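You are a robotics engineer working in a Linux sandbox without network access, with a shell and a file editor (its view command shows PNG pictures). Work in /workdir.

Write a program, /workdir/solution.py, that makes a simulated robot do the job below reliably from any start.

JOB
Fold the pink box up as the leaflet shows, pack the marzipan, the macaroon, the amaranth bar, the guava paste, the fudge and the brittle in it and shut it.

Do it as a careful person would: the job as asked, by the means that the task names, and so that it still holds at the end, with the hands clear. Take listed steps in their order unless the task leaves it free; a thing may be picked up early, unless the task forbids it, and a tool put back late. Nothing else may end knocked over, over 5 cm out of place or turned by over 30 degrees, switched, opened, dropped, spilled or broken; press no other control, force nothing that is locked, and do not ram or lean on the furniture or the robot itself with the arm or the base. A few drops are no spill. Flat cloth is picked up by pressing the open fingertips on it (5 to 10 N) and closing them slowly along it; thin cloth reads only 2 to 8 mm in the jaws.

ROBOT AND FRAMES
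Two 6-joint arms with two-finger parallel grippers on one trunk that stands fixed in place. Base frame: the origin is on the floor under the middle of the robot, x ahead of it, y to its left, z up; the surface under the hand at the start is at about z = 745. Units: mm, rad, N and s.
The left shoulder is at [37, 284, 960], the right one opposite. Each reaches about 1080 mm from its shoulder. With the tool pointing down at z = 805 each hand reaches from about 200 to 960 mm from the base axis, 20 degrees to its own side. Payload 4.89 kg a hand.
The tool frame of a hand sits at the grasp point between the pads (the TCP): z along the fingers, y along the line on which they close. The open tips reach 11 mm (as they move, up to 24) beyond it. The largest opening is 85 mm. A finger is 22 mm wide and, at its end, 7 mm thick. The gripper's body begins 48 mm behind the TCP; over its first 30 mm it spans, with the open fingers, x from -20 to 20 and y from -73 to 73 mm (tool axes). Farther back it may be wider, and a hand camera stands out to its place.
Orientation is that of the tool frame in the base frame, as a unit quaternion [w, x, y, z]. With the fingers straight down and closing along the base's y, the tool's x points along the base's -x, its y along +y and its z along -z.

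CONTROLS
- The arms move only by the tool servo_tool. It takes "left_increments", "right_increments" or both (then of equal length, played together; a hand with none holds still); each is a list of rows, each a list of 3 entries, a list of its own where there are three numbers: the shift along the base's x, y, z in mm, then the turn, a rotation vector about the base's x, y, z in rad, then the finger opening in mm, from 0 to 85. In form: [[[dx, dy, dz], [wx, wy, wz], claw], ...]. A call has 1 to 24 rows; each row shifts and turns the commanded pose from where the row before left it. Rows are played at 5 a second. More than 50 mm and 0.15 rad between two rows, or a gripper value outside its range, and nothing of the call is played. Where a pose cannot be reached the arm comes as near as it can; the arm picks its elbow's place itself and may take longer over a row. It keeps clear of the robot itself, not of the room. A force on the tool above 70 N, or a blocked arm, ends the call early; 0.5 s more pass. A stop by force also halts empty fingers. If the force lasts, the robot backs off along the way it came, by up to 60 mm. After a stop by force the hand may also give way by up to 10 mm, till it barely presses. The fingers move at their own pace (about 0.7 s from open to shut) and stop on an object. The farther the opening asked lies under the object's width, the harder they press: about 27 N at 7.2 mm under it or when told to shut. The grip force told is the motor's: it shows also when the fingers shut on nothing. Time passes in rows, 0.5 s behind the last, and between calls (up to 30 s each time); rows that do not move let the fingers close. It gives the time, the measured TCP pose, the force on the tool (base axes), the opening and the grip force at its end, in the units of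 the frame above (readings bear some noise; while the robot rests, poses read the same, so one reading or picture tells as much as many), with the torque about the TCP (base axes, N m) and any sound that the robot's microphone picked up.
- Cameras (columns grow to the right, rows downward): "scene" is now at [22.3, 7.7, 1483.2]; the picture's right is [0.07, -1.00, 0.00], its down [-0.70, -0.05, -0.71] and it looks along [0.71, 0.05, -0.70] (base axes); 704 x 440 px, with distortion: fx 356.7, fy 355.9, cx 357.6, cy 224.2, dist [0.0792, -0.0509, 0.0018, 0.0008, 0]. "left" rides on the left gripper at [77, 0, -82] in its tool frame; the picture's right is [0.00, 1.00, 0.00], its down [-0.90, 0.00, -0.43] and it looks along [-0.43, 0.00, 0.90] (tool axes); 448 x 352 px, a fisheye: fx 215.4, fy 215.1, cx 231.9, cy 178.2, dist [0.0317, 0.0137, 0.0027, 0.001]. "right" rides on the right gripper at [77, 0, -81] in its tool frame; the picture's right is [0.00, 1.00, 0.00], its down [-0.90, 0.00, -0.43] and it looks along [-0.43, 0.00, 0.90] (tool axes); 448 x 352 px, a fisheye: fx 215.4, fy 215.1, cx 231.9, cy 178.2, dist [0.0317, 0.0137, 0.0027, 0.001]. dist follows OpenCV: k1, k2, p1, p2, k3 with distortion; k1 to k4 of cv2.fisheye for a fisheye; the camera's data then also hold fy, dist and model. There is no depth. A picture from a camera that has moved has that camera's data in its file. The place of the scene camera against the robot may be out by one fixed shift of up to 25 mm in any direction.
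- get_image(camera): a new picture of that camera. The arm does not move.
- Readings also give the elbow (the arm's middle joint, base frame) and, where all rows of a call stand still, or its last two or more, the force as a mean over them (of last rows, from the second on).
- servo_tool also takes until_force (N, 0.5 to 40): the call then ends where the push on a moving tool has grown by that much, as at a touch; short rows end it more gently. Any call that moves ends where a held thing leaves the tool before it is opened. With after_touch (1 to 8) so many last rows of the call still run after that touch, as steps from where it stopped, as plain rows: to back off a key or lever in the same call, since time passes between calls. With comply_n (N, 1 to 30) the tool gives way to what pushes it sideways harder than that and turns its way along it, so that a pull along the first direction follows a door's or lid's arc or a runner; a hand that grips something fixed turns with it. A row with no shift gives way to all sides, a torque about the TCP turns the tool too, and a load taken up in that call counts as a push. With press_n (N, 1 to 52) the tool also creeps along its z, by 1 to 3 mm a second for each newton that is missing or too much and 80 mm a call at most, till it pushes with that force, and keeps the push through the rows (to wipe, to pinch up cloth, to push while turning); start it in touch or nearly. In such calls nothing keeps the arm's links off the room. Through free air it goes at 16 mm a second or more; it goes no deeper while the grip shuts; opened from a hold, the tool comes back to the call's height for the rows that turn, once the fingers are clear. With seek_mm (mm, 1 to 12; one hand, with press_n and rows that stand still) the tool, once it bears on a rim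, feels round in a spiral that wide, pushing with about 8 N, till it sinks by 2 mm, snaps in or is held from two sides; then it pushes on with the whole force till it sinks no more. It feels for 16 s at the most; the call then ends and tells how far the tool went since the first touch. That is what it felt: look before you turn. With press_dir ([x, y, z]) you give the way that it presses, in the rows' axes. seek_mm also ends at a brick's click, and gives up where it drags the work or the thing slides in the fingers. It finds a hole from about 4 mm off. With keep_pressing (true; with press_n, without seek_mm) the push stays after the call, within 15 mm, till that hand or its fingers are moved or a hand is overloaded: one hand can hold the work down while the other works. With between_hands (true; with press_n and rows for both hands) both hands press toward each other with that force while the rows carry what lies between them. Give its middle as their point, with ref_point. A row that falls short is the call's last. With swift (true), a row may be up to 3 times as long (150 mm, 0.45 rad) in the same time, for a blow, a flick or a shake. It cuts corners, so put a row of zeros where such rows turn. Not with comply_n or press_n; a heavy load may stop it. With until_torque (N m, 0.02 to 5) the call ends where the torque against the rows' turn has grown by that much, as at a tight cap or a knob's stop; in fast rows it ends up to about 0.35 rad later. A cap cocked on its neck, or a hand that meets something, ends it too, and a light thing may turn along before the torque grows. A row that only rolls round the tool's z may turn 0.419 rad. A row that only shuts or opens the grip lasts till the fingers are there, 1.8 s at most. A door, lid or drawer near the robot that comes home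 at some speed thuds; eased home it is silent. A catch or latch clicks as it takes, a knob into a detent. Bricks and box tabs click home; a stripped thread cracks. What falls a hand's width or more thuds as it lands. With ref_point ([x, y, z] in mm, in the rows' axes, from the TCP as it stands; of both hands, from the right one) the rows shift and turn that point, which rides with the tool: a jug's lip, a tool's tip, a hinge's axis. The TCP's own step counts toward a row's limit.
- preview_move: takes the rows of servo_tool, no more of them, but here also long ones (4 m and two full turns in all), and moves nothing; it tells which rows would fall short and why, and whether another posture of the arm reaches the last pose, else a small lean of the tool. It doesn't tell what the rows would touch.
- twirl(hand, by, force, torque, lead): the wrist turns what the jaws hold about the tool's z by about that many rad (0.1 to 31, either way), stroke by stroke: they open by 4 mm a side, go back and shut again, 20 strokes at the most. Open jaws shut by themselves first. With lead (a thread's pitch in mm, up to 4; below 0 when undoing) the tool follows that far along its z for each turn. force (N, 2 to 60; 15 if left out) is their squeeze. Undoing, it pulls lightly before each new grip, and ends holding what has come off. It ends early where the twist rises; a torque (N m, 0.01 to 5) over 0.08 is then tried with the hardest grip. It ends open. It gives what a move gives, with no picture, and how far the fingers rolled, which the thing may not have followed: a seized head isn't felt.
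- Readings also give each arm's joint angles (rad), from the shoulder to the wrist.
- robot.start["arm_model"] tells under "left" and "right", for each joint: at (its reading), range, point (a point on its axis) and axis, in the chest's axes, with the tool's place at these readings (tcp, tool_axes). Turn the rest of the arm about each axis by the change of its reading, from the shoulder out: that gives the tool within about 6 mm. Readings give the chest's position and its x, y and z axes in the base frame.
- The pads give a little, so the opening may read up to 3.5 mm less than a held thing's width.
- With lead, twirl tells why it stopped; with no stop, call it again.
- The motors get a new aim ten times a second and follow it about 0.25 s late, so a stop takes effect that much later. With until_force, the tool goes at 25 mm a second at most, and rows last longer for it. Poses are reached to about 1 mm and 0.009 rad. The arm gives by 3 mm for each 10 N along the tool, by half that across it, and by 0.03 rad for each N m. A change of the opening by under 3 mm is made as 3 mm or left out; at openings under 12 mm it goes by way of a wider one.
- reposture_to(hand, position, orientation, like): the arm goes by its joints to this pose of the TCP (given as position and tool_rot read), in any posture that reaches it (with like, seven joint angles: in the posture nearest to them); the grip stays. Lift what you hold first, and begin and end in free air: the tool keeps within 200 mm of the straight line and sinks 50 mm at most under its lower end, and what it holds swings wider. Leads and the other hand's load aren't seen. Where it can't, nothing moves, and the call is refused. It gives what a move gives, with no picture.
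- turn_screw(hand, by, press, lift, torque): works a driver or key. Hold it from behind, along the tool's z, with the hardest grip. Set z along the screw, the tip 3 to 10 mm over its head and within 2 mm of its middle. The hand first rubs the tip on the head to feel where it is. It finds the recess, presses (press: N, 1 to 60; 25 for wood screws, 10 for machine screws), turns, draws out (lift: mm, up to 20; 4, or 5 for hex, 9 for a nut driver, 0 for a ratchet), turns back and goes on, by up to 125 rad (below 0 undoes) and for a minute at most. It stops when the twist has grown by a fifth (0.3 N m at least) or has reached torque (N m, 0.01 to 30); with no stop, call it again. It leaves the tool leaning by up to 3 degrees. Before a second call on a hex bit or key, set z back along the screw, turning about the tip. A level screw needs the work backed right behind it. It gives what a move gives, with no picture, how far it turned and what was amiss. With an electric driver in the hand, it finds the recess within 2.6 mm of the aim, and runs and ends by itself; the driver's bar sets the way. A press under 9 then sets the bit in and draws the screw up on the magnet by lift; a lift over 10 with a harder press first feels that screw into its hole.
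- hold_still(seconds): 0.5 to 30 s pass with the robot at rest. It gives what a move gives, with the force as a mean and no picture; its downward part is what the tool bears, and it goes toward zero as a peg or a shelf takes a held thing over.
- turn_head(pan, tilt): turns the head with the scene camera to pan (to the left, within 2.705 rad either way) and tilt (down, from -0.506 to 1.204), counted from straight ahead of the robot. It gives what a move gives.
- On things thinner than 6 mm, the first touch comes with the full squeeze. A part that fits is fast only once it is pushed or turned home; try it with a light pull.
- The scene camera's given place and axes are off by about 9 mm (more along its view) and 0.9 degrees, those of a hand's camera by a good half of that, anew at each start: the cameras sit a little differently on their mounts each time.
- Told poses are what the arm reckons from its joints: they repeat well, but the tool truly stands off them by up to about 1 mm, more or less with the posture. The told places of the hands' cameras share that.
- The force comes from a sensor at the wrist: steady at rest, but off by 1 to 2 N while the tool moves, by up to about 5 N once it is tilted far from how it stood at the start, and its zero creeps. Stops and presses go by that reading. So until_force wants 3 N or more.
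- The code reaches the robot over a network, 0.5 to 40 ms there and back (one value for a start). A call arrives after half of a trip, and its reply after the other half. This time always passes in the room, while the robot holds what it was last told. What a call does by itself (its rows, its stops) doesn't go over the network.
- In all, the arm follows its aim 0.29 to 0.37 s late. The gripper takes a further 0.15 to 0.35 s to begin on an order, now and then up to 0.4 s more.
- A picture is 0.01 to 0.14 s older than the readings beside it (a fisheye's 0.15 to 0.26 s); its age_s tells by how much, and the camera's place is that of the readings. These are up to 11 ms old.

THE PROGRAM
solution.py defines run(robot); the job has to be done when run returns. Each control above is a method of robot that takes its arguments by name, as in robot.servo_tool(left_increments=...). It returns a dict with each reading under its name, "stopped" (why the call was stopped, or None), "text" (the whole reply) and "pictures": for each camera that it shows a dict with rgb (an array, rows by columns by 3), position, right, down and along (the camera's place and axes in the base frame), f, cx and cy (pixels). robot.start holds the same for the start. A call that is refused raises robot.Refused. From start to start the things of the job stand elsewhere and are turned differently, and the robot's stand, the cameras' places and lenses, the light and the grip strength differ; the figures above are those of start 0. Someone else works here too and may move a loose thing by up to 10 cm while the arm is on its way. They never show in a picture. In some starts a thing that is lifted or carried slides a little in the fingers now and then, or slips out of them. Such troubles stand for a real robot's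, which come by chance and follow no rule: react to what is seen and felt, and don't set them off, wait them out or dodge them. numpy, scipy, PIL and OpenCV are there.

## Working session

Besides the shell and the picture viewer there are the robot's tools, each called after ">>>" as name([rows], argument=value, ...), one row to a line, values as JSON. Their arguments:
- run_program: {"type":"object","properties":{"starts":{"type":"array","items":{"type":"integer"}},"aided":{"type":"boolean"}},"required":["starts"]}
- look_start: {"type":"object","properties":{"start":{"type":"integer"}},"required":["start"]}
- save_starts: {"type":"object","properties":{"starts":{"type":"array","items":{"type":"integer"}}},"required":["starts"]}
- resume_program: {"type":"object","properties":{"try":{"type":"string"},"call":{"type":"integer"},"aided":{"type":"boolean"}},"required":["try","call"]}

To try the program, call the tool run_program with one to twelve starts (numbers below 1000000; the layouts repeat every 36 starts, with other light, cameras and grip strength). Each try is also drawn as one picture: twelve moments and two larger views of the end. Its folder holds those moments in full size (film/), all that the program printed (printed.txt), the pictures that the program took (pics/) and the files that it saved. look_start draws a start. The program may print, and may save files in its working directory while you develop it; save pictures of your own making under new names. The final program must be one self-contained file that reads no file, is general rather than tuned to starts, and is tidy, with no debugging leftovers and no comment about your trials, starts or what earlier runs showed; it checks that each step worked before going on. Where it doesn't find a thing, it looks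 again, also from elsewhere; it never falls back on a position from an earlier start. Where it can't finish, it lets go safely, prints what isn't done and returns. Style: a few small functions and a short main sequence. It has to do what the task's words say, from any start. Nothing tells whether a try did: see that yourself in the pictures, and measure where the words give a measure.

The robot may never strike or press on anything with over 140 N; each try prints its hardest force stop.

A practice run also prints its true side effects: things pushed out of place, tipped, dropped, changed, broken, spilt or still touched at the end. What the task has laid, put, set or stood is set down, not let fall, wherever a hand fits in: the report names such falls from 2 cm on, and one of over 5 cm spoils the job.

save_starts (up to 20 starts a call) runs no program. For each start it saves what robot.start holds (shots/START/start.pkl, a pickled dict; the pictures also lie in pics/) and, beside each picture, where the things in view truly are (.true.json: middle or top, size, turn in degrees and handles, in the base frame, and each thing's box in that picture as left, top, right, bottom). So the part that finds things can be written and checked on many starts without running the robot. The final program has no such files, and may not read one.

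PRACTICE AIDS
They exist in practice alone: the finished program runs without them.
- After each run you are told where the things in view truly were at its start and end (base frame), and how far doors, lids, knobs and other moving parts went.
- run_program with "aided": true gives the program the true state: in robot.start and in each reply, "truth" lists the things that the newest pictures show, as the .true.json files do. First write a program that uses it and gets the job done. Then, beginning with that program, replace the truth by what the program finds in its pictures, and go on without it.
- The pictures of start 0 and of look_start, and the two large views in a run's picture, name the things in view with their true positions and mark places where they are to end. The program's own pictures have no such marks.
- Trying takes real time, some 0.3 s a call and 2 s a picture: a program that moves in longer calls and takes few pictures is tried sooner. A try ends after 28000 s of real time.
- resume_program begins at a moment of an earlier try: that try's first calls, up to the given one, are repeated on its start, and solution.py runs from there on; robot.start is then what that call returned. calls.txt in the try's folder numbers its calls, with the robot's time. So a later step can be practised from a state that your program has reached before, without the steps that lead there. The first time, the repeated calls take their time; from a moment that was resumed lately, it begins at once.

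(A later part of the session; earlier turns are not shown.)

```bash
cd /workdir; cat src/c_job.py
```

```text
# ---------------------------------------------------------------- doing and checking

FINGERS_ACROSS = rz(-90) @ DOWN         # closing along X, camera toward the lid
FRONT_HINGE, BACK_HINGE = vec(0, -96.6, 0), vec(0, 96.6, 1.5)


def attempt(arms, eyes, spots, after, fold, *args, halfway=()):
    """Makes a fold, and makes it again until the pictures from these spots show it."""
    for _ in range(3):
        try:
            fold(arms, *args)
        except Failed:
            say('   FAILED', fold.__name__)  #dev
            for hand in spots:
                arms.let_go(hand)
            for hand, newtons in arms.pressing.items():
                arms.press(hand, newtons, keep_pressing=True)
        if eyes.check(spots, after, halfway):
            return
    raise Failed("the card does not stay folded")


def pin(arms, eyes, hand, y, turn, spots):
    """Pins the box down with a closed fingertip on its floor; tells whether it still lay where it was."""
    place, corner = eyes.place, tip(0, edge=11 * np.sign(-turn[2, 0]))
    arms.go(hand, *[(vec(0, y, z), turn, 0, corner) for z in (95, 45)])
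    if not arms.go(hand, (vec(0, y, 12), turn, 0, corner), until_force=10):
        arms.go(hand, (vec(0, y, 3), turn, 0, corner))
        arms.bear_down(hand, 33)
    show(arms, 'hold', hand)  #dev
    eyes.check(spots)
    if hand in arms.pressing and np.all(np.abs(eyes.place - place) < (10, 15, 6)):
        return True
    arms.let_go(hand)
    return False


def work_place(eyes, inset, yaw, room, least_y):
    """A place for the box so far in from the table's edge, with room between it and the sweets."""
    x = eyes.edge + inset
    clear = [point[1] + np.sqrt(max(0, room ** 2 - (point[0] - x) ** 2))
             for score, point, _ in eyes.sweets.values() if score > 0.4]
    return vec(x, max([least_y, *clear]), yaw)


# ---------------------------------------------------------------- placing the blank

def drag_spots(arms, x, z, gap):
    """A spot over the blank for each hand, which leans toward its shoulder as far as reaching it takes."""
    spots = {}
    for hand, y, roll in ((LEFT, 200, 0), (RIGHT, -160, 70)):
        away = (arms.origin + arms.axes @ (x, y, 0))[:2] - SHOULDER[hand]
        lean = np.degrees(np.arcsin(np.clip((np.linalg.norm(away) - 870) / 266, 0, 0.75)))
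        turn = arms.axes.T @ rz(heading(away)) @ ry(-lean) @ rz(roll) @ DOWN
        spots[hand] = vec(x, y, z + dip(turn, 0)), turn, gap
    return spots


def drag(arms, shift, ahead):
    """Draws the blank along with a closed fingertip of each hand; they lose a part of the way."""
    spots = drag_spots(arms, ahead, 1, 0)
    arms.move({hand: [(point + UP * 70, turn, 0), STAY] for hand, (point, turn, _) in spots.items()})
    rise = arms.touch_down(spots, 9)
    ways = {hand: [(arms.axes.T @ (*part[:2], 0) + rz(part[2]) @ point + UP * rise[hand], None)
                   for part in np.linspace(0, shift, 5)] for hand, (point, _, _) in spots.items()}
    arms.move({hand: way + [STAY] for hand, way in ways.items()}, step=30)
    show(arms, 'dragged')  #dev
    arms.move({hand: [(way[-1][0] + UP * z, None) for z in (12, 70)] for hand, way in ways.items()})


def slide_blank(arms, eyes, slack):
    """Drags the blank, look by look, to where its near side overhangs the table's edge."""
    goal, gain, weight = work_place(eyes, 104, -15, 300, 190), 1.3, vec(1, 1, 10)
    say('goal', goal.round())  #dev
    for _ in range(10):
        start, miss = eyes.place, goal - eyes.place
        if np.all(np.abs(miss) < slack):
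            return
        if miss[0] < -40:               # keep away from the sweets on the way
            miss[1] = max(miss[1], 0)
        shift = miss + np.clip(miss * (gain - 1), -80, 80)
        drag(arms, shift, np.clip((miss[0] - shift[0]) / 2, -40, 40))
        eyes.expect(start + miss * 0.8)
        eyes.check(drag_spots(arms, 0, 140, 85))
        gain = np.clip(0.92 * (shift * weight @ shift) / max(1, (eyes.place - start) * weight @ shift), 1, 2.2)
        say('   cmd', shift.round(), 'moved', (eyes.place - start).round(), 'gain %.2f' % gain)  #dev
    raise Failed("the blank does not slide to the table's edge")


def place_blank(arms, eyes):
    eyes.survey()
    eyes.check(drag_spots(arms, 0, 140, 85))
    slide_blank(arms, eyes, (12, 25, 6))
    eyes.calibrate()
    for _ in range(3):
        slide_blank(arms, eyes, (5, 14, 3))
        arms.go(LEFT, (vec(-50, 140, 150), FINGERS_ACROSS, 85))
        if pin(arms, eyes, RIGHT, -55, rx(35) @ rz(90) @ DOWN, {LEFT: (vec(-50, 40, 130), FINGERS_ACROSS, 85)}):
            return
    raise Failed("the blank does not stay in place")


# ---------------------------------------------------------------- sides and ears

def peel_far_side(arms, hinge):
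    """Lifts the far side off the table by the friction of a pad pushed against its edge."""
    turn, pad, width = ry(5) @ FINGERS_ACROSS, tip(60, 1), 47.8
    start = hinge + EX * (width + 9) - UP * 1.2
    arms.go(LEFT, (start + UP * 70, turn, 60, pad))
    start = start + UP * arms.touch_down({LEFT: (start, turn, 60, pad)}, 3)[LEFT]
    pushed = start - EX * 11
    arms.go(LEFT, (start, turn, 60, pad), (pushed, turn, 60, pad), step=4)
    show(arms, 'at edge z %.1f' % start[2], LEFT)  #dev
    arms.press(LEFT, 16, -EX, rows=6)
    arms.go(LEFT, *[(pushed - EX * width + (width - a / 48) * vec(cos(a), 0, sin(a)), turn, 60, pad)
                    for a in np.linspace(8, 48, 6)], step=10)
    show(arms, 'peeled', LEFT)  #dev
    arms.shift(LEFT, vec(22, 0, 3))
    arms.settle(LEFT)


def fold_side(arms, side):
    """Folds a side up and well over, so that it springs back to upright."""
    hinge, out = vec(side * 91.5, 10, 0), side * EX

    def on_face(a, radius):
        return hinge + UP * 1.5 + radius * (out * cos(a) + UP * sin(a)) + 1.5 * (out * sin(a) - UP * cos(a))

    def under_edge(a, tilt):
        turn = ry(side * tilt) @ FINGERS_ACROSS
        return on_face(a, 47.8) + turn[:, 2] * 14 - out * 1.0, turn, 60, tip(60, side)

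    def over(a):
        gap = np.interp(a, [88, 120], [60, 30])
        return on_face(a, 39), ry(side * 5) @ FINGERS_ACROSS, gap, tip(gap, side)

    if side > 0:
        peel_far_side(arms, hinge)
        rise = [under_edge(a, 5) for a in np.arange(20, 84, 9)]
    else:                               # this side overhangs the table's edge
        rise = [under_edge(a, np.interp(a, [0, 83], [45, 5])) for a in np.arange(-7, 84, 9)]
    first, rest = rise[0][0], rise[0][1:]
    outside = first + out * (12 if side > 0 else 23)
    arms.go(LEFT, (outside + UP * (25 if side > 0 else 70), *rest), (outside, *rest), *rise,
            *[over(a) for a in np.linspace(88, 146, 8)], STAY, STAY)
    show(arms, 'over', LEFT)  #dev
    arms.wait(4)
    arms.go(LEFT, *[over(a) for a in (130, 113, 96, 80)],
            *[(hinge + out * 22 + UP * z, over(0)[1], 60, tip(60, side)) for z in (40, 75)])


def fold_sides(arms, eyes):
    for side in (-1, 1):
        attempt(arms, eyes, {LEFT: (vec(side * 50, 40, 130), FINGERS_ACROSS, 85)}, {("side", side): 79}, fold_side, side)


def fold_ear(arms, hand, side, end, turn):
    """Sweeps an ear inward with one finger, then pinches it flat against its side."""
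    inner = -1 if turn[0, 1] * side > 0 else 1
    pivot = vec(side * 93.5, end * 93.2, 18)

    def sweep(a):
        along, normal = vec(-side * sin(a), end * cos(a), 0), vec(side * cos(a), end * sin(a), 0)
        clear = 1.5 + 11 * abs(normal @ turn[:, 0]) + 3.5 * abs(normal @ turn[:, 1])
        gap = np.interp(a, [0, 80], [16, 55])
        return pivot + along * 40 + normal * clear, turn, gap, tip(gap, inner) + EY * inner * 3.5

    def pinch(gap, lift=0):
        return vec(side * 91.5, end * 67.2, 18 + lift), turn, gap, tip(gap, -inner)

    first = sweep(-20)
    arms.go(hand, (first[0] + UP * 55, *first[1:]), first, *[sweep(a) for a in np.linspace(-7, 125, 10)],
            *[pinch(gap) for gap in (40, 30, 22, 17)], STAY, STAY)
    show(arms, 'ear over', hand)  #dev
    arms.go(hand, pinch(25), pinch(25), pinch(25, 56))


def fold_ears(arms, eyes):
    spots = {LEFT: (vec(0, 70, 140), FINGERS_ACROSS, 85)}
    for side in (1, -1):
        attempt(arms, eyes, spots, {("ear", side, 1): 86}, fold_ear, LEFT, side, 1, FINGERS_ACROSS)
    turn = rx(27) @ rz(90) @ DOWN
    spots = {RIGHT: (vec(0, -110, 130), turn, 85)}
    arms.let_go(RIGHT)
    eyes.check(spots)
    if not any(pin(arms, eyes, LEFT, 45, rx(-25) @ FINGERS_ACROSS, spots) for _ in range(3)):
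        raise Failed("the box does not stay in place")
    for side in (1, -1):
        attempt(arms, eyes, spots, {("ear", side, -1): 86}, fold_ear, RIGHT, side, -1, turn)


# ---------------------------------------------------------------- the double front wall

def front_pose(y, z, tilt, gap, x=0):
    """The right hand's outer pad, so far inward from the front hinge and so high."""
    return FRONT_HINGE + vec(x, y, z), rx(tilt) @ ry(-15) @ DOWN, gap, tip(gap, -1, 8)


def wall_pose(y, z, tilt, gap):
    return front_pose(y, z, tilt, gap, -50)


def grip_near_side(arms):
    point, turn = vec(-91.5, 35, 16), rx(-15) @ FINGERS_ACROSS
    arms.let_go(LEFT)
    arms.go(LEFT, (point + UP * 70, turn, 40), (point, turn, 40))
    arms.go(LEFT, (point, turn, 0))
    show(arms, 'side grip', LEFT)  #dev
    if arms.gap(LEFT) < 1.5:
        raise Failed("the near side is not in the fingers")


def raise_front(arms):
    """Tips the box to get a finger under the front strip, and stands the strip up."""
    def arc(a):
        radius = np.interp(a, [0, 50, 100], [92, 86, 80])
        return front_pose(-radius * cos(a), radius * sin(a), np.interp(a, [30, 90], [33, 10]), 60)

    grip_near_side(arms)
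    arms.go(RIGHT, (vec(0, -160, 130), rx(22) @ DOWN, 60), front_pose(-116, 110, 33, 60), front_pose(-116, 40, 33, 60))
    arms.shift(LEFT, UP * 33, step=15)
    show(arms, 'box lifted')  #dev
    arms.go(RIGHT, front_pose(-116, 3, 33, 60), STAY, STAY, front_pose(-92, 3, 33, 60), front_pose(-92, 6, 33, 60))
    arms.shift(LEFT, -UP * 33, step=15)
    arms.bear_down(LEFT, 18)
    arms.go(RIGHT, *[arc(a) for a in range(10, 91, 8)])
    show(arms, 'front up', RIGHT)  #dev
    arms.go(RIGHT, *[arc(a) for a in (75, 60, 45)], front_pose(-100, 60, 0, 60), front_pose(-110, 70, 0, 60))


def roll_front(arms):
    """Breaks the two top creases in turn by rolling the strip over the ears with the closed fingers."""
    def over_top(a):
        clear = 1.5 + 4 * abs(cos(a + 35))
        return 24 * sin(a) - clear * cos(a), 51.7 + 24 * cos(a) + clear * sin(a), 35

    def way(*points):
        return [front_pose(*point, 0, -30) for point in points]

    arms.go(RIGHT, *way((-112, 125, 20), (-100, 40, 35), *[(-76 * cos(a) - 5, 76 * sin(a), 35) for a in range(40, 91, 10)],
                        *[over_top(a) for a in range(15, 91, 15)]), STAY, STAY)
    show(arms, 'rolled', RIGHT)  #dev
    arms.wait(2)
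    arms.go(RIGHT, *way((38, 53, 0), (38, 20, 0)), STAY, STAY, step=6)
    show(arms, 'pushed', RIGHT)  #dev
    arms.wait(1)
    arms.go(RIGHT, *way((38, 55, 0), (20, 125, 0)), step=20)


def double_front(arms):
    """Folds the inner wall down between the right fingers, and shuts them on the wall."""
    def fold(a):
        z = np.interp(a, [40, 90], [36, 14])
        reach = vec(1 + 6.6 * min(1, a / 90) + 38 * sin(a) - 1.5 * cos(a), 51.7 + 38 * cos(a) + 1.5 * sin(a) - z)
        return wall_pose(-1, z, heading(reach), np.linalg.norm(reach))

    arms.go(RIGHT, *[wall_pose(*p) for p in ((-85, 110, 30, 85), (-85, 85, 30, 85), (-56, 26, 30, 85), (-25, 26, 30, 85),
                                             (-10, 32, 30, 85), (-1, 36, 30, 85), (-1, 36, 60, 85), (-1, 36, 60, 70))], STAY, STAY)
    show(arms, 'wall up', RIGHT)  #dev
    arms.go(RIGHT, *[fold(a) for a in (40, 55, 70, 80, 90)], STAY, *[fold(a) for a in (100, 110, 120, 130, 140, 148)], STAY, STAY)
    show(arms, 'fold 148', RIGHT)  #dev
    arms.go(RIGHT, *[wall_pose(-1.5, *p) for p in ((18, 4, 26), (20, 0, 22), (21, 0, 18), (22, 0, 14))], *[STAY] * 3)


def lock_front(arms):
    """Presses on the wall's top while the right hand lets the shut wall slip, till the tabs click into the floor."""
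    top, turn, clicks = vec(58, -90, 57), rx(-14) @ ry(9) @ FINGERS_ACROSS, arms.clicks
    for newtons in (34, 41, 48, 48):
        arms.go(RIGHT, wall_pose(3.3, 22, 0, 0), *[STAY] * 5)
        show(arms, 'clamped', RIGHT)  #dev
        arms.let_go(LEFT)
        if arms.clicks > clicks:
            break
        if newtons == 34:
            arms.go(LEFT, (vec(50, 30, 110), turn, 0))
        arms.go(LEFT, (top + UP * 30, turn, 0), (top + UP * 10, turn, 0), STAY, (top, turn, 0))
        arms.bear_down(LEFT, newtons)
        show(arms, 'pressed')  #dev
        arms.go(RIGHT, wall_pose(3.3, 14, 0, 0), STAY, wall_pose(3.3, 21, 0, 0), step=3)
        show(arms, 'slid')  #dev
        arms.go(RIGHT, wall_pose(-3, 21, 0, 14), *[STAY] * 4)
        show(arms, 'opened')  #dev
        arms.let_go(LEFT)
        if arms.clicks > clicks:
            break
    arms.go(RIGHT, wall_pose(-17, 22, 0, 40), *[STAY] * 3, wall_pose(-17, 70, 0, 40))
    arms.go(LEFT, (vec(50, 20, 120), turn))


def shut_front(arms):
    if LEFT not in arms.pressing:
        grip_near_side(arms)
        arms.bear_down(LEFT, 18)
    double_front(arms)
    lock_front(arms)


def fold_front(arms, eyes):
    locked = {"front": 89, "top": 90, "inner": 88, ("side", -1): 89, ("side", 1): 89}
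    attempt(arms, eyes, {RIGHT: front_pose(-110, 125, 0, 60)}, {"front": 39, ("side", -1): 90}, raise_front)
    attempt(arms, eyes, {RIGHT: wall_pose(-85, 110, 30, 85)}, {"front": 51, "top": 48, "inner": 24}, roll_front)
    attempt(arms, eyes, {RIGHT: wall_pose(-20, 130, 0, 85), LEFT: (vec(30, 40, 130), rx(-25) @ FINGERS_ACROSS, 85)},
            locked, shut_front)


# ---------------------------------------------------------------- back wall, wings and flap

OVER_LID = {LEFT: (vec(60, 120, 235), ry(12) @ DOWN, 85)}
LID_REST = 35                           # the angle that the back wall springs back to


def carry_box(arms, eyes, goal):
    """Carries the box by its front wall, just clear of the table."""
    arms.move({RIGHT: [front_pose(-17, 90, 0, 40), front_pose(-17, 20, 0, 40)], LEFT: [(vec(0, 220, 235), *OVER_LID[LEFT][1:])]})
    arms.go(RIGHT, front_pose(3.3, 20, 0, 0), *[STAY] * 4, front_pose(3.3, 28, 0, 0))
    eyes.expect(goal)
    arms.go(RIGHT, front_pose(3.3, 28, 0, 0), front_pose(3.3, 20, 0, 0), STAY, step=20, turn=0.07)
    show(arms, 'carried', RIGHT)  #dev
    arms.go(RIGHT, front_pose(-12, 20, 0, 30), *[STAY] * 3, front_pose(-12, 80, 0, 30))
    eyes.check({RIGHT: front_pose(-30, 120, 0, 85), **OVER_LID})


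def turn_box(arms, eyes):
    """Sets the box where its lid hangs over the table's edge, and pins it there."""
    inset, yaw = (np.interp(eyes.edge, [580, 680], ends) for ends in ([124, 112], [20, 31]))
    goal = work_place(eyes, inset, yaw, 200, 170)
    say('goal', goal.round())  #dev
    for _ in range(4):
        if np.any(np.abs(eyes.place - goal) > (12, 25, 6)):
            carry_box(arms, eyes, goal)
        elif pin(arms, eyes, RIGHT, -20, ry(-15) @ rx(20) @ DOWN, OVER_LID):
            return
    raise Failed("the box does not stay at the table's edge")


def lid_frame(angle):
    """The lid's hinge, its direction and its inner normal when it stands at this angle."""
    wall = min(angle, 90)
    return BACK_HINGE + 50.1 * vec(0, cos(wall), sin(wall)), vec(0, cos(angle), sin(angle)), vec(0, -sin(angle), cos(angle))


def raise_back(arms):
    """Stands the back wall up by lifting the lid where it overhangs the table."""
    turn = ry(-44) @ FINGERS_ACROSS

    def arc(a):
        return vec(np.interp(a, [0, 90], [-108, -100]), 96.6 + 103 * cos(a), 103 * sin(a)), turn, 0

    arms.go(LEFT, (vec(-137, 180, 110), ry(-25) @ FINGERS_ACROSS, 0), (vec(-137, 180, 30), turn, 0), (vec(-136, 180, -22), turn, 0),
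            *[arc(a) for a in range(-14, 92, 7)], STAY, STAY)
    show(arms, 'lid up', LEFT)  #dev
    arms.wait(3)
    arms.go(LEFT, *[arc(a) for a in range(84, 25, -9)], (vec(-140, 190, 35), turn, 0),
            (vec(-165, 190, 200), ry(-15) @ FINGERS_ACROSS, 0))


def flap_frame(part, angle, swing, slant):
    """For a wing (part +-1) or the flap (0): the tool's orientation, the crease, outward, inner normal."""
    hinge, along, normal = lid_frame(angle)
    if part:
        out, axis, crease = part * EX, along, hinge + part * EX * 87.1 + along * 150
    else:
        out, axis, crease = along, -EX, hinge + along * 183
    across = cos(swing) * out - sin(swing) * normal
    z = -(axis * cos(slant) + across * sin(slant))
    x = -part * (across * cos(slant) - axis * sin(slant)) if part else -EX
    return np.c_[x, np.cross(z, x), z], crease, out, normal


def twist_flap(arms, part):
    """Pinches a wing or the flap and breaks its crease by turning the hand about it."""
    top, sag = (100, 0) if part else (110, 20)
    back = 0.585 * (top - 15)           # where the card springs back to

    def pose(a, gap, rise, lift=0):
        turn, crease, out, normal = flap_frame(part, LID_REST + rise, -a, np.interp(a, [0, 100], [10, 32]) if part else 90)
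        point = crease + (25 if part else 18) * (cos(a) * out + sin(a) * normal) - turn[:, 2] * lift
        return point - (5 * lid_frame(LID_REST + rise)[1] if part else 0), turn, gap, vec(0, 0, 24)

    ready = pose(0, 80, -3, 125)
    arms.go(LEFT, (ready[0] + UP * 80, *ready[1:]), ready, pose(0, 80, -3))
    arms.go(LEFT, pose(0, 80, 0), pose(0, 2, 0))
    show(arms, 'pinch', LEFT)  #dev
    arms.go(LEFT, *[pose(a, 2, -sag * a / top) for a in np.linspace(8, top, top // 8)], STAY, STAY)
    show(arms, 'twisted', LEFT)  #dev
    arms.go(LEFT, *[pose(a, 8, np.interp(a, [back, top], [6, -sag])) for a in np.linspace(top - 8, back, 6)],
            pose(back, 40, 3), pose(back, 40, 3, 100 if part else 60))


def squeeze_flap(arms, part):
    """Stands the lid up with one finger and presses a wing or the flap toward it with the other.
    The flap is bent less, so that it bears on the front wall and holds the lid shut."""
    def pose(a, angle, wider=0, lift=0, aside=0):
        swing = 90 - a / 2
        turn, crease, out, normal = flap_frame(part, angle, swing, np.clip(angle - 15, 0, 30) if part else 90)
        if not part:
            turn = rx(max(0, swing - angle + 22)) @ turn
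        finger = 1 if turn[:, 1] @ (sin(swing) * out + cos(swing) * normal) < 0 else -1
        gap = min(85, 60 * cos(a / 2) + 3 * sin(a / 2) + wider)
        point = crease + out * (aside - 30) - 1.5 * normal + lift * (lid_frame(angle)[1] if part else -turn[:, 2])
        return point, turn, gap, tip(gap, finger, 11 * part)

    if part:
        top, aside, approach = 168, 40, [pose(50, 40, 30, 120, 60), pose(50, 22, 30, 60, 70), pose(50, 20, 30, 0, 45)]
    else:
        top, aside, approach = 148, 0, [(vec(0, 400, 290), rx(-50) @ DOWN, 85), pose(50, 42, 30, 140), pose(50, 26, 30, 120)]
    arms.go(LEFT, *approach, *[pose(50, angle, 30) for angle in np.linspace(20 if part else 26, 92, 10)])
    show(arms, 'caught', LEFT)  #dev
    arms.go(LEFT, pose(50, 92, 12), *[pose(a, 92) for a in np.linspace(50, top, 12)], *[STAY] * 4)
    show(arms, 'squeezed', LEFT)  #dev
    arms.wait(1 if part else 4)
    arms.go(LEFT, *[pose(a, 92) for a in np.linspace(top - 10, 90, 5)], *[pose(90, angle, 15) for angle in np.linspace(85, 34, 7)],
            pose(90, 34, 35, 100, aside), pose(90, 50, 35, 140, aside))


def fold_flap(arms, part):
    twist_flap(arms, part)
    squeeze_flap(arms, part)


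def fold_back(arms, eyes):
    turn_box(arms, eyes)
    attempt(arms, eyes, OVER_LID, {"back": LID_REST}, raise_back)


def fold_flaps(arms, eyes):
    for part, angle, back in ((-1, 94, LID_REST), (1, 94, LID_REST), (0, 84, 29)):
        folded, halfway = ({("flap", part): a, "back": back} for a in (angle, 52))
        attempt(arms, eyes, OVER_LID, folded, fold_flap, part, halfway=halfway)
    arms.go(LEFT, (vec(0, 340, 260), rx(-30) @ DOWN))
    arms.let_go(RIGHT, 120)


# ---------------------------------------------------------------- packing and shutting

# name: width, squeeze, X in the box, Y where it comes down, Y where it is left, tilt of the hand
PACKING = {
    "marzipan": (43, 4, 37, -27, -27, 0),
    "macaroon": (43, 4, -35, -27, -27, 0),
    "amaranth bar": (34, 4, 37, 38, 3, 6),
    "guava paste": (32, 4, -35, 38, 3, 6),
    "fudge": (28, 4, 37, 58, 58, 12),
    "brittle": (32, 4, -35, 58, 58, 12),
}
PACK_LEAN = 24
OVER_BOX = {RIGHT: (vec(0, -20, 130), rx(8) @ ry(-PACK_LEAN) @ DOWN, 85)}


def grasp_turn(name, point, yaw):
    """The hand's orientation for a sweet: closing across it, and leaning enough to reach it."""
    away = point[:2] - SHOULDER[RIGHT]
    off = wrap(yaw - heading(away), 180) if SWEETS[name][0] > SWEETS[name][1] else 0
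    for lean, tilt in ((PACK_LEAN, 0), (28, 0), (28, 6), (31, 6), (31, 12), (32, 18)):
        turn = rz(heading(away) + off) @ rx(-np.sign(off) * tilt) @ ry(-lean) @ DOWN
        if 266 * turn[:2, 2] @ away / np.linalg.norm(away) >= np.linalg.norm(away) - 905:
            break
    return turn


def pick(arms, eyes, name, firmer):
    """Lifts a sweet. Returns how far it hangs under the fingertips in the box, or None if it isn't held."""
    width, squeeze, *_, tilt = PACKING[name]
    point, yaw = eyes.sweet(name)
    turn, spot = grasp_turn(name, point, yaw), tip(width)
    low = 2.5 + dip(turn, width)
    arms.go(RIGHT, *[(point + UP * z, turn, width + 18, spot) for z in (70, 36)], STAY)
    arms.go(RIGHT, (point + UP * low, turn, None, spot), STAY, until_force=5)
    if arms.height(RIGHT) < point[2] + low + 9:
        arms.grip(RIGHT, width - squeeze - firmer)
    say('   grip', name, arms.last['right_finger_gap'], arms.last['right_finger_force'])  #dev
    arms.go(RIGHT, *[(point + UP * z, turn, None, spot) for z in (25, 36 + low)], step=20)
    pitch = np.degrees(np.arcsin(abs(turn[2, 0]))) - PACK_LEAN
    return low + SWEETS[name][0] / 2 * abs(sin(pitch)) + width / 2 * sin(tilt) if arms.holds_sweet() else None


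def put(arms, eyes, name, hang):
    """Carries the held sweet low over the front wall and sets it down; tells whether it got there."""
    width, _, x, entry, y, tilt = PACKING[name]
    turn, spot = rx(tilt) @ ry(-PACK_LEAN) @ DOWN, tip(width)
    arms.set_frame(eyes.place)
    start = arms.axes.T @ (eyes.sweets[name][1] - vec(*eyes.place[:2], 0))
    way = [(start[0], start[1], 66)] if np.linalg.norm(start) < 150 else [(x, -155, 46), (x, -135, 66)]
    arms.go(RIGHT, *[(vec(*point) + UP * hang, turn, None, spot) for point in way + [(x, -45, 66), (x, entry, 50), (x, entry, 36)]])
    if not arms.holds_sweet():
        return False
    if arms.go(RIGHT, *[(vec(x, entry, z + hang), turn, None, spot) for z in (13, 10, 7, 5, 3)], STAY, until_force=4):
        say('   touched', arms.height(RIGHT) - 3 - hang)  #dev
        hang = arms.height(RIGHT) - 3
    if y != entry:                      # a finger shoves the sweet before it to the front wall
        slide = (entry, 7), (y, 7), (y, 5), (y, 3.5)
        arms.go(RIGHT, *[(vec(x, at, z + hang), turn, None, spot) for at, z in slide], STAY, until_force=6)
    show(arms, 'down ' + name, RIGHT)  #dev
    held = arms.holds_sweet()
    arms.grip(RIGHT, width + 7)
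    arms.go(RIGHT, (vec(x, y, 45), turn, None, spot), (*OVER_BOX[RIGHT][:2], None, spot), step=25)
    return held


def pack(arms, eyes):
    eyes.check(OVER_BOX)
    for name, (_, _, x, _, y, _) in PACKING.items():
        for again in range(5):
            hang = pick(arms, eyes, name, again > 1)
            packed = hang is not None and put(arms, eyes, name, hang)
            if not packed:
                say('   LOST', name)  #dev
                arms.let_go(RIGHT, 130)
                continue
            eyes.packed[name] = x, y
            eyes.check(OVER_BOX)
            where(arms, name)  #dev
            break
        else:
            raise Failed(f"the {name} does not stay in the fingers")


def swing_lid(arms):
    """Swings the lid shut with one closed hand while the other stops the box and tucks the flap in."""
    def behind_lid(angle, clear=0):
        hinge, along, normal = lid_frame(angle)
        clear += np.interp(angle, [28, 55], [12, 5])
        return hinge + along * 150 - normal * clear, rx(np.interp(angle, [28, 90, 165], [-68, -55, -25])) @ DOWN, 0

    def poke(y, z):
        return vec(-20, y, z), rx(55) @ ry(-15) @ DOWN, 0

    stop = rx(30) @ ry(-25) @ DOWN
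    arms.go(RIGHT, *[(vec(-20, y, z), stop, 0) for y, z in ((-135, 110), (-125, 25), (-104, 25))])
    arms.go(LEFT, *[(vec(0, y, z), behind_lid(28)[1], 0) for y, z in ((400, 290), (400, 220), (380, 90))],
            *[behind_lid(a) for a in (*np.linspace(28, 90, 8), *range(100, 161, 10), 164)], STAY)
    show(arms, 'shut 164')  #dev
    arms.go(RIGHT, (vec(-20, -125, 30), stop, 0), poke(-125, 69))
    arms.go(RIGHT, poke(-78, 69), STAY, step=12)
    show(arms, 'tucked')  #dev
    arms.move({LEFT: [behind_lid(167), behind_lid(170), STAY], RIGHT: [poke(-78, 66), poke(-82, 63), STAY]}, step=5)
    arms.go(RIGHT, poke(-125, 69))
    show(arms, 'out')  #dev
    arms.go(LEFT, behind_lid(175), behind_lid(180), behind_lid(180, -8), STAY, until_force=15)
    show(arms, 'pressed')  #dev
    arms.wait(4)
    arms.go(LEFT, behind_lid(180, 20), step=4)
    arms.go(LEFT, behind_lid(180, 110), step=10)


def shut(arms, eyes):
    spots = {RIGHT: (vec(-30, -190, 150), ry(-20) @ rx(15) @ DOWN, 85), LEFT: (vec(0, 60, 290), rx(-15) @ DOWN, 85)}
    attempt(arms, eyes, spots, {"back": 90, "lid": 91}, swing_lid, halfway={"back": 50, "lid": 54})


# ---------------------------------------------------------------- the job

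STEPS = {
    "laying the blank at the table's edge": place_blank,
    "folding the sides": fold_sides,
    "folding the ears": fold_ears,
    "folding the front wall": fold_front,
    "folding the back wall": fold_back,
    "folding the wings and the flap": fold_flaps,
    "packing the sweets": pack,
    "shutting the lid": shut,
}


def give_up(arms):
    """Sets down what is held, and lifts both hands clear."""
    for hand in HANDS:
        with suppress(Failed, arms.robot.Refused):
            arms.settle(hand)
            if hand == RIGHT and arms.holds_sweet():
                arms.shift(hand, -UP * arms.height(hand), until_force=4)
            arms.let_go(hand, 170)


def run(robot):
    arms = Arms(robot)
    eyes = Eyes(arms)
    for count, step in enumerate(STEPS.values()):
        try:
            step(arms, eyes)
        except (Failed, robot.Refused) as why:
            give_up(arms)
            print(f"Not done ({why}):", ", ".join(list(STEPS)[count:]))
            return
    print("The box is folded, packed and shut.")
```

```bash
cd /workdir; cat dp.py tools.py v9.py c8.py; ls runs | tail -60; du -sh runs; ls shots | head -50 | tr '\n' ' '
```

```text
import pickle, cv2, numpy as np
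def recs(path):
    f=open(path,'rb'); o=[]
    while True:
        try: r=pickle.load(f)
        except EOFError: break
        for c,p in r['pics'].items(): p['rgb']=cv2.imdecode(p['rgb'],1)[...,::-1].copy()
        o.append(r)
    return o
import numpy as np, pickle, json, cv2
from PIL import Image, ImageDraw
def load(s): return pickle.load(open(f'/workdir/shots/{s}/start.pkl','rb'))
def truth(s,c='scene'): return json.load(open(f'/workdir/shots/{s}/pics/000_{c}.true.json'))['things']
def sheet(ims,cols,path,labels=None):
    h=max(i.shape[0] for i in ims); w=max(i.shape[1] for i in ims)
    rows=(len(ims)+cols-1)//cols
    out=np.zeros((rows*h,cols*w,3),np.uint8)
    for k,i in enumerate(ims):
        r,c=divmod(k,cols); out[r*h:r*h+i.shape[0],c*w:c*w+i.shape[1]]=i
        if labels: cv2.putText(out,str(labels[k]),(c*w+4,r*h+16),cv2.FONT_HERSHEY_SIMPLEX,0.55,(255,255,0),2)
    Image.fromarray(out).save(path)
def up(i,k): return cv2.resize(i,None,fx=k,fy=k,interpolation=cv2.INTER_CUBIC)
def rays(p,uv):
    uv=np.asarray(uv,float).reshape(-1,1,2)
    K=np.array([[p['f'],0,p['cx']],[0,p['fy'],p['cy']],[0,0,1.]])
    d=np.array(p['dist'],float)
    n=(cv2.fisheye.undistortPoints(uv,K,d) if p['model']=='fisheye' else cv2.undistortPoints(uv,K,d)).reshape(-1,2)
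    R=np.array([p['right'],p['down'],p['along']])
    return np.c_[n,np.ones(len(n))]@R
def onplane(p,uv,z):
    r=rays(p,uv); o=np.array(p['position'])
    return o+r*((z-o[2])/r[:,2])[:,None]
def project(p,X):
    X=np.asarray(X,float); sh=X.shape[:-1]
    R=np.array([p['right'],p['down'],p['along']])
    c=(X.reshape(-1,3)-np.array(p['position']))@R.T
    d=p['dist']
    if p['model']=='fisheye':
        r=np.hypot(c[:,0],c[:,1])+1e-9; th=np.arctan2(r,c[:,2]); t2=th*th
        td=th*(1+t2*(d[0]+t2*(d[1]+t2*(d[2]+t2*d[3]))))
        x,y=c[:,0]/r*td,c[:,1]/r*td
    else:
        z=np.maximum(c[:,2],1e-3)
        a,b=c[:,0]/z,c[:,1]/z; r2=np.minimum(a*a+b*b,2.5)
        k=1+r2*(d[0]+r2*(d[1]+r2*d[4]))
        x=a*k+2*d[2]*a*b+d[3]*(r2+2*a*a); y=b*k+d[2]*(r2+2*b*b)+2*d[3]*a*b
    return np.c_[p['f']*x+p['cx'],p['fy']*y+p['cy']].reshape(*sh,2)
def ortho(p,o,ex,ey,w,h,s=1.0):
    """picture of plane o + u ex + v ey, s px per mm"""
    u,v=np.meshgrid(np.arange(int(w*s))/s,np.arange(int(h*s))/s)
    X=np.array(o)+u[...,None]*np.array(ex)+v[...,None]*np.array(ey)
    uv=project(p,X).astype(np.float32)
    return cv2.remap(p['rgb'],uv[...,0],uv[...,1],cv2.INTER_CUBIC)
def loadpic(path):
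    p=json.load(open(path.replace('.png','.json'))); p['rgb']=np.array(Image.open(path).convert('RGB')); return p
import sys, numpy as np, cv2
from dp import recs
from tools import sheet, up
exec(''.join(open(f'/workdir/src/{n}.py').read() for n in ('a_core','b_see')))
def draw(v,place,folds,k=1.4):
    im=up(np.asarray(v.picture['rgb']),k); o=box_outlines(place,folds); m,rim,n=v.silhouette(o); px=v.project(stacked(o))
    for p,f in zip(px,rim): cv2.circle(im,tuple(np.int32(np.clip(p*k+(k-1)/2,-9,3000))),1,(0,255,0) if f else (0,0,255),-1)
    return im
def views(r): st=r['state']; return [View(p,st['mounts'][h].copy(),st['edge']) for h,p in r['pics'].items()]
def tp(r): t=r['truth']['pink box']; return vec(*t['centre'][:2],t['yaw'])
if __name__=='__main__':
    ims=[]
    R=recs('runs/026_start56/data.pkl'); vs=views(R[0]); p,q=fit_box(vs,tp(R[0]),{},40); print(p-tp(R[0]),q)
    ims+=[draw(v,p,{}) for v in vs]
    for s,t in ((38,409.4),(41,396.6)):
        R=recs(f'runs/026_start{s}/data.pkl'); k=[i for i,r in enumerate(R) if abs(r['t']-t)<.1][0]
        f=dict(R[k]['state']['folds']); f['flap',0]=80; v=views(R[k])[0]; ims.append(draw(v,tp(R[k]),f)); print(f,[(x['name'][9:],x['now']) for x in R[k]['pics']['left']['truth'] if 'now' in x])
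    sheet(ims,2,'/tmp/a.png')
import sys, numpy as np, cv2, pickle
from multiprocessing import Pool
from dp import recs
src=''.join(open(f'/workdir/src/{n}.py').read() for n in ('a_core','b_see'))
src=src.replace("return place, (np.abs(misses) < 1.5).sum() / max(len(misses), 80)","return place, [(np.abs(misses) < k).sum() / max(len(misses), 80) for k in (1.5,2.5,3.5)]").replace("return start, 0","return start,[0,0,0]")
exec(src)
def one(run):
    cv2.setNumThreads(1); rng=np.random.default_rng(0); out=[]
    R=recs(f'runs/{run}/data.pkl')
    for k,r in enumerate(R):
        st=r['state']; 
        if r['t']>425 and not r['tag'].startswith(('down','pressed')): continue
        if r['tag'].startswith('down') and R[k-1]['tag']==r['tag']: continue
        if 'pink box' not in r['truth']: continue
        t=r['truth']['pink box']; tp=vec(*t['centre'][:2],t['yaw'])
        folds=R[k+1]['state']['folds'] if k+1<len(R) else {**st['folds'],'back':90,'lid':91}
        vs=[View(p,st['mounts'][h].copy(),st['edge']) for h,p in r['pics'].items()]
        p,q=fit_box(vs,tp+(3,-3,1),folds,40)
        wrong=[]
        for j in range(5):
            a=rng.uniform(0,360); d=rng.uniform(30,110)
            p2,q2=fit_box(vs,tp+(d*cos(a),d*sin(a),rng.uniform(-20,20)),folds,40)
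            if np.linalg.norm((p2-p)*(1,1,2.5))>12: wrong.append((q2,p2-p))
        w=max(wrong,key=lambda w:w[0][1]) if wrong else ([0,0,0],np.zeros(3))
        out.append((run,r['t'],r['tag'],bool(np.any(st['mounts']['left'])),q,p-tp,w[0],w[1]))
    return out
if __name__=='__main__':
    with Pool(6) as P: O=sum(P.map(one,[f'026_start{s}' for s in (38,57,34,67,41,56)]),[])
    pickle.dump(O,open('/tmp/c8.pkl','wb'))
    import collections
    G=collections.defaultdict(list); 
    for o in O: G[(o[3],o[2].split()[0] if o[2] else '')].append(o)
    for k,g in G.items():
        q=np.array([o[4] for o in g]); w=np.array([o[6] for o in g]); j=w[:,1].argmax()
        print(k,len(g),'right min',q.min(0).round(2),'wrong max',w.max(0).round(2),g[j][7].round(),'its right',q[j].round(2))
007_start0
008_start0
009_start0
010_start0
011_start0
012_start0
013_start0
014_start0
015_start0
016_start0
016_start36
016_start72
017_start72
018_start72
019_start72
020_start72
021_start72
022_start0
022_start16
022_start2
022_start20
022_start21
022_start28
022_start29
022_start5
023_start0
023_start110
023_start160
023_start200
023_start65
023_start93
024_start5
025_start5
026_start113
026_start34
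026_start38
026_start41
026_start56
026_start57
026_start67
026_start77
027_start39
027_start42
027_start44
027_start45
027_start46
027_start48
027_start49
027_start51
027_start56
027_start68
028_start44
028_start49
028_start51
028_start67
029_start113
029_start51
030_start49
030_start51
030_start67
1.4G	runs
0 1 10 11 12 13 14 15 16 17 18 19 2 20 21 22 23 24 25 26 27 28 29 3 30 31 32 33 34 35 4 5 6 7 8 9 
```

```bash
cd /workdir; for d in runs/027_start{56,45,68,46}; do echo == $d; grep -n -E "sweets|grip|LOST|edge|ASTRAY|goal" $d/log.txt | cut -c1-220; done
```

```text
== runs/027_start56
2:   sweets  | marz 1.01 e13 | maca 0.83 e14 | amar 0.88 e13 | guav 0.71 e11 | fudg 0.85 e13 | brit 0.71 e11
4:goal [688. 303. -15.]
12:   sweets  | marz 0.35 e348 | maca 0.99 e70 | amar 0.83 e3 | guav 0.80 e1 | fudg 0.70 e4 | brit 0.80 e4
14:   edge 582 mounts [[3.7, -3.4, 11.5, -0.1, -0.5, -0.0], [2.0, -4.8, -8.4, 0.1, 0.3, 0.1]]
15:goal [686. 315. -15.]
24:[98.6] at edge z -1.4 |l [110 10 3] F[12 0 1] g62 box 689 317 y-15 ls=79 
35:   ASTRAY right [ 0.2 -0.8 -9.7]
46:[176.4] side grip |l [-92 34 15] F[0 -2 0] g3 box 690 318 y-15 lbe=84 lfe=85 ls=90 rfe=87 
62:   ASTRAY left [ 0.1  0.1 -9. ]
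65:goal [706. 214.  20.]
91:   ASTRAY right [-1.   0.8 -9.4]
94:   ASTRAY right [-8.2  2.7 -2.4]
95:   sweets  | marz 0.34 e398 | maca 0.26 e404 z0 | amar 0.47 e288 | guav 0.32 e312 | fudg 0.35 e271 | brit 0.55 e260
96:   sweets  | marz 0.24 e328 | maca 0.20 e204 | amar 0.46 e243 | guav 0.21 e241 | fudg 0.75 e3 | brit 0.38 e295 z0
97:   sweets  | marz 0.09 e191 | maca 0.17 e262 | amar 0.44 e118 z0 | guav 0.20 e237 | fudg 0.31 e286 | brit 0.38 e149
98:   sweets  | marz 0.41 e356 | maca 0.25 e192 | amar 0.45 e115 z0 | guav 0.42 e301 | fudg 1.00 e2 | brit 0.93 e2
100:   ASTRAY right [-10.4  -7.2  -5.8]
101:   sweets  | marz 0.39 e372 | maca 0.26 e330 | amar 0.53 e356 | guav 0.35 e303 | fudg 0.30 e319 | brit 0.44 e222 z0
103:   ASTRAY right [-51.   80.8 -65.8]
105:   ASTRAY right [-41.4  62.5  -1.2]
106:   sweets  | marz 0.39 e385 | maca 0.29 e518 | amar 0.56 e356 | guav 0.41 e301 | fudg 0.29 e313 | brit 0.51 e176
108:   ASTRAY right [ -43.3 -113.8  -64.1]
110:   ASTRAY right [ -43.4 -111.5    0.6]
111:   sweets  | marz 0.45 e526 | maca 0.35 e415 | amar 0.48 e445 | guav 0.41 e476 | fudg 0.40 e344 | brit 0.44 e343 z0
113:   ASTRAY right [-121.4 -165.5  -64.4]
115:   ASTRAY right [-121.7 -164.5    0.9]
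116:   sweets  | marz 0.48 e591 | maca 0.34 e561 | amar 0.47 e483 | guav 0.42 e443 | fudg 0.39 e365 | brit 0.41 e377
118:   ASTRAY right [-183.5 -184.8  -64.1]
120:   ASTRAY right [-182.9 -184.     0.3]
121:   sweets  | marz 0.46 e591 | maca 0.34 e561 | amar 0.43 e451 | guav 0.48 e482 | fudg 0.47 e473 | brit 0.41 e377
123:   ASTRAY right [-187.4 -185.3   77.4]
125:   ASTRAY right [-187.5 -185.2  105.1]
126:   grip marzipan 61.2 0.1
128:   ASTRAY right [-187.3 -184.8   67.9]
129:   LOST marzipan
131:   ASTRAY right [-184.3 -182.6  -46. ]
133:   ASTRAY right [-184.3 -182.5   19. ]
134:   sweets  | marz 0.55 e569 | maca 0.37 e620 | amar 0.48 e470 | guav 0.36 e492 | fudg 0.47 e382 | brit 0.43 e503
136:   ASTRAY right [-148.7 -205.   -45.9]
138:   ASTRAY right [-148.7 -205.    19.1]
139:   sweets  | marz 0.50 e563 | maca 0.37 e618 | amar 0.43 e444 | guav 0.45 e445 | fudg 0.51 e381 | brit 0.39 e339
141:   ASTRAY right [-161.4 -160.3  -46.3]
143:   ASTRAY right [-161.4 -160.4   18.7]
144:   sweets  | marz 0.51 e562 | maca 0.38 e621 | amar 0.42 e600 | guav 0.44 e468 | fudg 0.51 e381 | brit 0.45 e371
146:   ASTRAY right [-166.  -159.9   95.6]
148:   ASTRAY right [-166.1 -159.8  122.4]
149:   grip marzipan 61.2 0.0
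151:   ASTRAY right [-166.2 -158.7   85.4]
152:   LOST marzipan
154:   ASTRAY right [-163.  -157.8  -27.6]
156:   ASTRAY right [-163.3 -156.7   36.7]
157:   sweets  | marz 0.52 e552 | maca 0.38 e599 | amar 0.45 e450 | guav 0.49 e464 | fudg 0.47 e474 | brit 0.42 e392
159:   ASTRAY right [-137.6 -188.4  -28.3]
161:   ASTRAY right [-138.  -187.5   36.5]
162:   sweets  | marz 0.52 e534 | maca 0.38 e599 | amar 0.46 e454 | guav 0.49 e427 | fudg 0.39 e291 | brit 0.42 e349
164:   ASTRAY right [-121.4 -189.1  112. ]
166:   ASTRAY right [-122.1 -187.2  138.3]
167:   grip marzipan 61.2 0.1
169:   ASTRAY right [-122.2 -186.2  101.4]
170:   LOST marzipan
172:   ASTRAY right [-119.5 -184.   -13.2]
174:   ASTRAY right [-119.9 -183.1   51.6]
175:   sweets  | marz 0.53 e540 | maca 0.35 e585 | amar 0.44 e457 | guav 0.56 e436 | fudg 0.40 e285 | brit 0.41 e345
177:   ASTRAY right [-131.7 -173.2  -13.2]
179:   ASTRAY right [-131.8 -171.8   50.6]
180:   sweets  | marz 0.50 e540 | maca 0.36 e585 | amar 0.44 e457 | guav 0.57 e436 | fudg 0.40 e300 | brit 0.40 e395
182:   ASTRAY right [-135.9 -174.3  127.5]
184:   ASTRAY right [-135.6 -172.8  153.5]
185:   grip marzipan 61.2 0.1
187:   ASTRAY right [-135.2 -172.1  115.7]
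188:   LOST marzipan
190:   ASTRAY right [-133.3 -169.9    1.8]
192:   ASTRAY right [-133.3 -169.9   66.7]
193:   sweets  | marz 0.59 e531 | maca 0.36 e585 | amar 0.46 e448 | guav 0.63 e436 | fudg 0.42 e278 | brit 0.45 e336
195:   ASTRAY right [-127.4 -161.2    1.6]
197:   ASTRAY right [-126.6 -161.2   65.6]
198:   sweets  | marz 0.57 e531 | maca 0.32 e472 | amar 0.46 e491 | guav 0.60 e436 | fudg 0.43 e290 | brit 0.39 e407
200:   ASTRAY right [-131.4 -162.2  141.4]
202:   ASTRAY right [-131.  -161.3  166.9]
203:   grip marzipan 61.2 0.0
205:   ASTRAY right [-131.4 -160.1  129.8]
206:   LOST marzipan
208:   ASTRAY right [  0.   0. -20.]
== runs/027_start45
2:   sweets  | marz 1.02 e1 | maca 0.86 e6 | amar 0.91 e4 | guav 0.76 e6 | fudg 0.91 e6 | brit 0.79 e9
4:goal [732. 192. -15.]
12:   sweets  | marz 1.10 e1 | maca 0.90 e4 | amar 0.90 e3 | guav 0.77 e3 | fudg 0.79 e4 | brit 0.81 e6
14:   edge 630 mounts [[4.0, -2.6, 7.0, -0.1, -0.4, -0.3], [-4.6, 5.0, -4.0, 0.5, 0.0, -0.1]]
15:goal [734. 191. -15.]
21:[80.8] at edge z -1.4 |l [110 10 2] F[9 -2 1] g62 box 738 197 y-16 ls=80 
32:   ASTRAY right [ 0.3 -0.6 -8.5]
42:   ASTRAY left [-0.  -0.9 -6.5]
43:[155.9] side grip |l [-92 35 16] F[0 0 1] g3 box 740 197 y-16 lbe=86 lfe=84 ls=90 rfe=84 
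60:   ASTRAY left [ -0.7  -0.6 -10.3]
63:goal [748. 170.  26.]
89:   ASTRAY right [  0.5   0.6 -10.3]
91:   sweets  | marz 1.16 e1 | maca 0.80 e2 | amar 0.83 e1 | guav 0.85 e4 | fudg 0.70 e31 | brit 0.57 e191
92:   grip marzipan 40.8 4.2
96:   sweets  | maca 0.85 e3 | amar 0.93 e3 | guav 0.83 e3 | fudg 0.71 e32 | brit 0.61 e127
97:   grip macaroon 42.8 19.0
101:   sweets  | amar 0.98 e1 | guav 0.77 e2 | fudg 0.92 e3 | brit 0.89 e2
102:   grip amaranth bar 34.0 18.8
106:   sweets  | guav 0.61 e82 | fudg 0.94 e112 | brit 0.84 e2
107:   sweets  | guav 0.92 e1 | fudg 0.97 e3 | brit 0.87 e1
108:   sweets  | guav 0.61 e80 | fudg 0.99 e112 | brit 0.82 e2
109:   sweets  | guav 0.66 e89 | fudg 0.95 e3 | brit 0.45 e133
110:   sweets  | guav 0.94 e1 | fudg 0.95 e1 | brit 0.79 e1
111:   sweets  | guav 0.60 e82 | fudg 0.95 e113 | brit 0.85 e2
112:   sweets  | guav 0.24 e311 | fudg 0.23 e292 | brit 0.34 e369
113:   sweets  | guav 0.93 e21 | fudg 0.30 e189 | brit 0.52 e53
114:   sweets  | guav 0.56 e79 | fudg 0.89 e113 | brit 0.88 e2
115:   sweets  | guav 0.86 e2 | fudg 0.96 e3 | brit 0.93 e2
116:   sweets  | guav 0.88 e2 | fudg 0.26 e134 | brit 0.79 e4
117:   sweets  | guav 0.64 e82 | fudg 0.95 e113 | brit 0.86 e2
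118:   sweets  | guav 0.82 e2 | fudg 0.98 e3 | brit 0.87 e1
119:   sweets  | guav 1.01 e2 | fudg 0.98 e3 | brit 0.74 e3
120:   sweets  | guav 0.62 e82 | fudg 0.95 e113 | brit 0.86 e2
121:   sweets  | guav 0.85 e2 | fudg 0.93 e3 | brit 0.87 e1
== runs/027_start68
2:   sweets  | marz 0.82 e3 | maca 0.96 e5 | amar 1.07 e1 | guav 0.82 e1 | fudg 1.10 e1 | brit 1.10 e1
4:goal [784. 206. -15.]
15:   sweets  | marz 0.87 e4 | maca 0.85 e5 | amar 0.91 e3 | guav 0.82 e1 | fudg 0.84 e4 | brit 0.97 e3
17:   edge 680 mounts [[4.1, -1.5, 19.5, -0.6, -0.1, 0.4], [-1.5, -2.6, 4.2, -0.2, 0.1, 0.5]]
18:goal [784. 208. -15.]
27:[107.5] at edge z -1.4 |l [110 12 4] F[13 0 0] g62 box 789 208 y-15 ls=78 
40:   ASTRAY right [  2.5   0.2 -10.5]
50:   ASTRAY left [-1.   0.1 -5.1]
51:[185.8] side grip |l [-91 35 16] F[0 -1 0] g3 box 790 209 y-15 lbe=86 lfe=84 ls=90 rfe=84 
68:   ASTRAY left [ -0.3   0.2 -11. ]
71:goal [792. 170.  31.]
97:   ASTRAY right [ -0.1  -0.1 -10.6]
99:   sweets  | marz 1.09 e1 | maca 0.89 e1 | amar 0.97 e4 | guav 0.93 e1 | fudg 0.33 e114 | brit 0.47 e193 z0
100:   grip marzipan 40.7 4.9
104:   sweets  | maca 0.89 e2 | amar 0.64 e3 | guav 1.00 e1 | fudg 0.26 e153 | brit 0.50 e184
105:   grip macaroon 42.4 16.8
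109:   sweets  | amar 0.91 e1 | guav 0.87 e1 | fudg 0.96 e4 | brit 0.98 e1
110:   grip amaranth bar 34.0 16.5
114:   sweets  | guav 0.52 e91 | fudg 0.97 e100 | brit 0.83 e3
115:   sweets  | guav 0.79 e5 | fudg 1.12 e1 | brit 0.73 e1
116:   sweets  | guav 0.49 e91 | fudg 0.96 e102 | brit 0.92 e3
117:   sweets  | guav 0.25 e276 | fudg 0.18 e330 | brit 0.41 e98
118:   sweets  | guav 0.24 e254 | fudg 0.22 e452 z3 | brit 0.32 e178 z0
119:   sweets  | guav 0.99 e6 | fudg 1.11 e1 | brit 1.00 e1
120:   sweets  | guav 0.50 e91 | fudg 0.91 e101 | brit 0.83 e1
121:   sweets  | guav 0.72 e3 | fudg 1.09 e1 | brit 0.74 e1
122:   sweets  | guav 0.90 e1 | fudg 0.61 e22 | brit 0.58 e13
123:   sweets  | guav 0.46 e90 | fudg 0.96 e102 | brit 0.79 e3
124:   sweets  | guav 0.81 e5 | fudg 1.08 e1 | brit 0.72 e1
125:   sweets  | guav 0.83 e3 | fudg 0.32 e142 | brit 0.37 e159
126:   sweets  | guav 0.54 e91 | fudg 0.98 e102 | brit 0.79 e3
127:   sweets  | guav 0.79 e5 | fudg 1.07 e1 | brit 0.73 e1
== runs/027_start46
2:   sweets  | marz 0.69 e12 | maca 0.98 e10 | amar 0.95 e100 | guav 0.79 e11 | fudg 1.05 e10 | brit 0.62 e116
4:goal [684. 190. -15.]
15:   sweets  | marz 0.82 e2 | maca 0.90 e4 | amar 0.81 e1 | guav 0.81 e2 | fudg 0.96 e1 | brit 0.91 e2
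17:   edge 580 mounts [[-3.4, -0.9, 1.9, -0.1, -0.4, -0.1], [4.0, -3.8, 10.2, -0.1, 0.9, -0.1]]
18:goal [684. 192. -15.]
27:[106.8] at edge z -2.3 |l [111 11 2] F[11 0 0] g62 box 688 192 y-15 ls=79 
40:   ASTRAY right [ 1.  -1.6 -8.1]
51:   ASTRAY left [-1.1  0.  -4.9]
52:[183.4] side grip |l [-92 35 16] F[0 -1 0] g3 box 690 193 y-15 lbe=86 lfe=85 ls=90 rfe=82 
68:   ASTRAY left [  0.3   0.4 -11.3]
71:goal [704. 170.  20.]
97:   ASTRAY right [-0.1 -0.1 -8.4]
99:   sweets  | marz 0.68 e0 | maca 0.98 e4 | amar 0.94 e1 | guav 0.84 e3 | fudg 0.29 e111 | brit 0.51 e125
100:   grip marzipan 40.7 3.3
104:   sweets  | maca 0.98 e3 | amar 0.67 e1 | guav 1.04 e3 | fudg 0.27 e153 | brit 0.60 e157
105:   grip macaroon 42.9 17.6
109:   sweets  | amar 1.01 e104 | guav 0.83 e4 | fudg 0.95 e2 | brit 0.69 e108
110:   sweets  | amar 0.93 e105 | guav 1.02 e2 | fudg 1.09 e1 | brit 0.70 e106
111:   grip amaranth bar 31.8 17.0
115:   sweets  | guav 0.95 e2 | fudg 0.88 e1 | brit 0.73 e366
116:   grip guava paste 29.2 2.2
120:   sweets  | fudg 1.11 e2 | brit 0.69 e366
121:   grip fudge 28.1 18.1
125:   sweets  | brit 0.76 e367
126:   grip brittle 34.0 17.5
```

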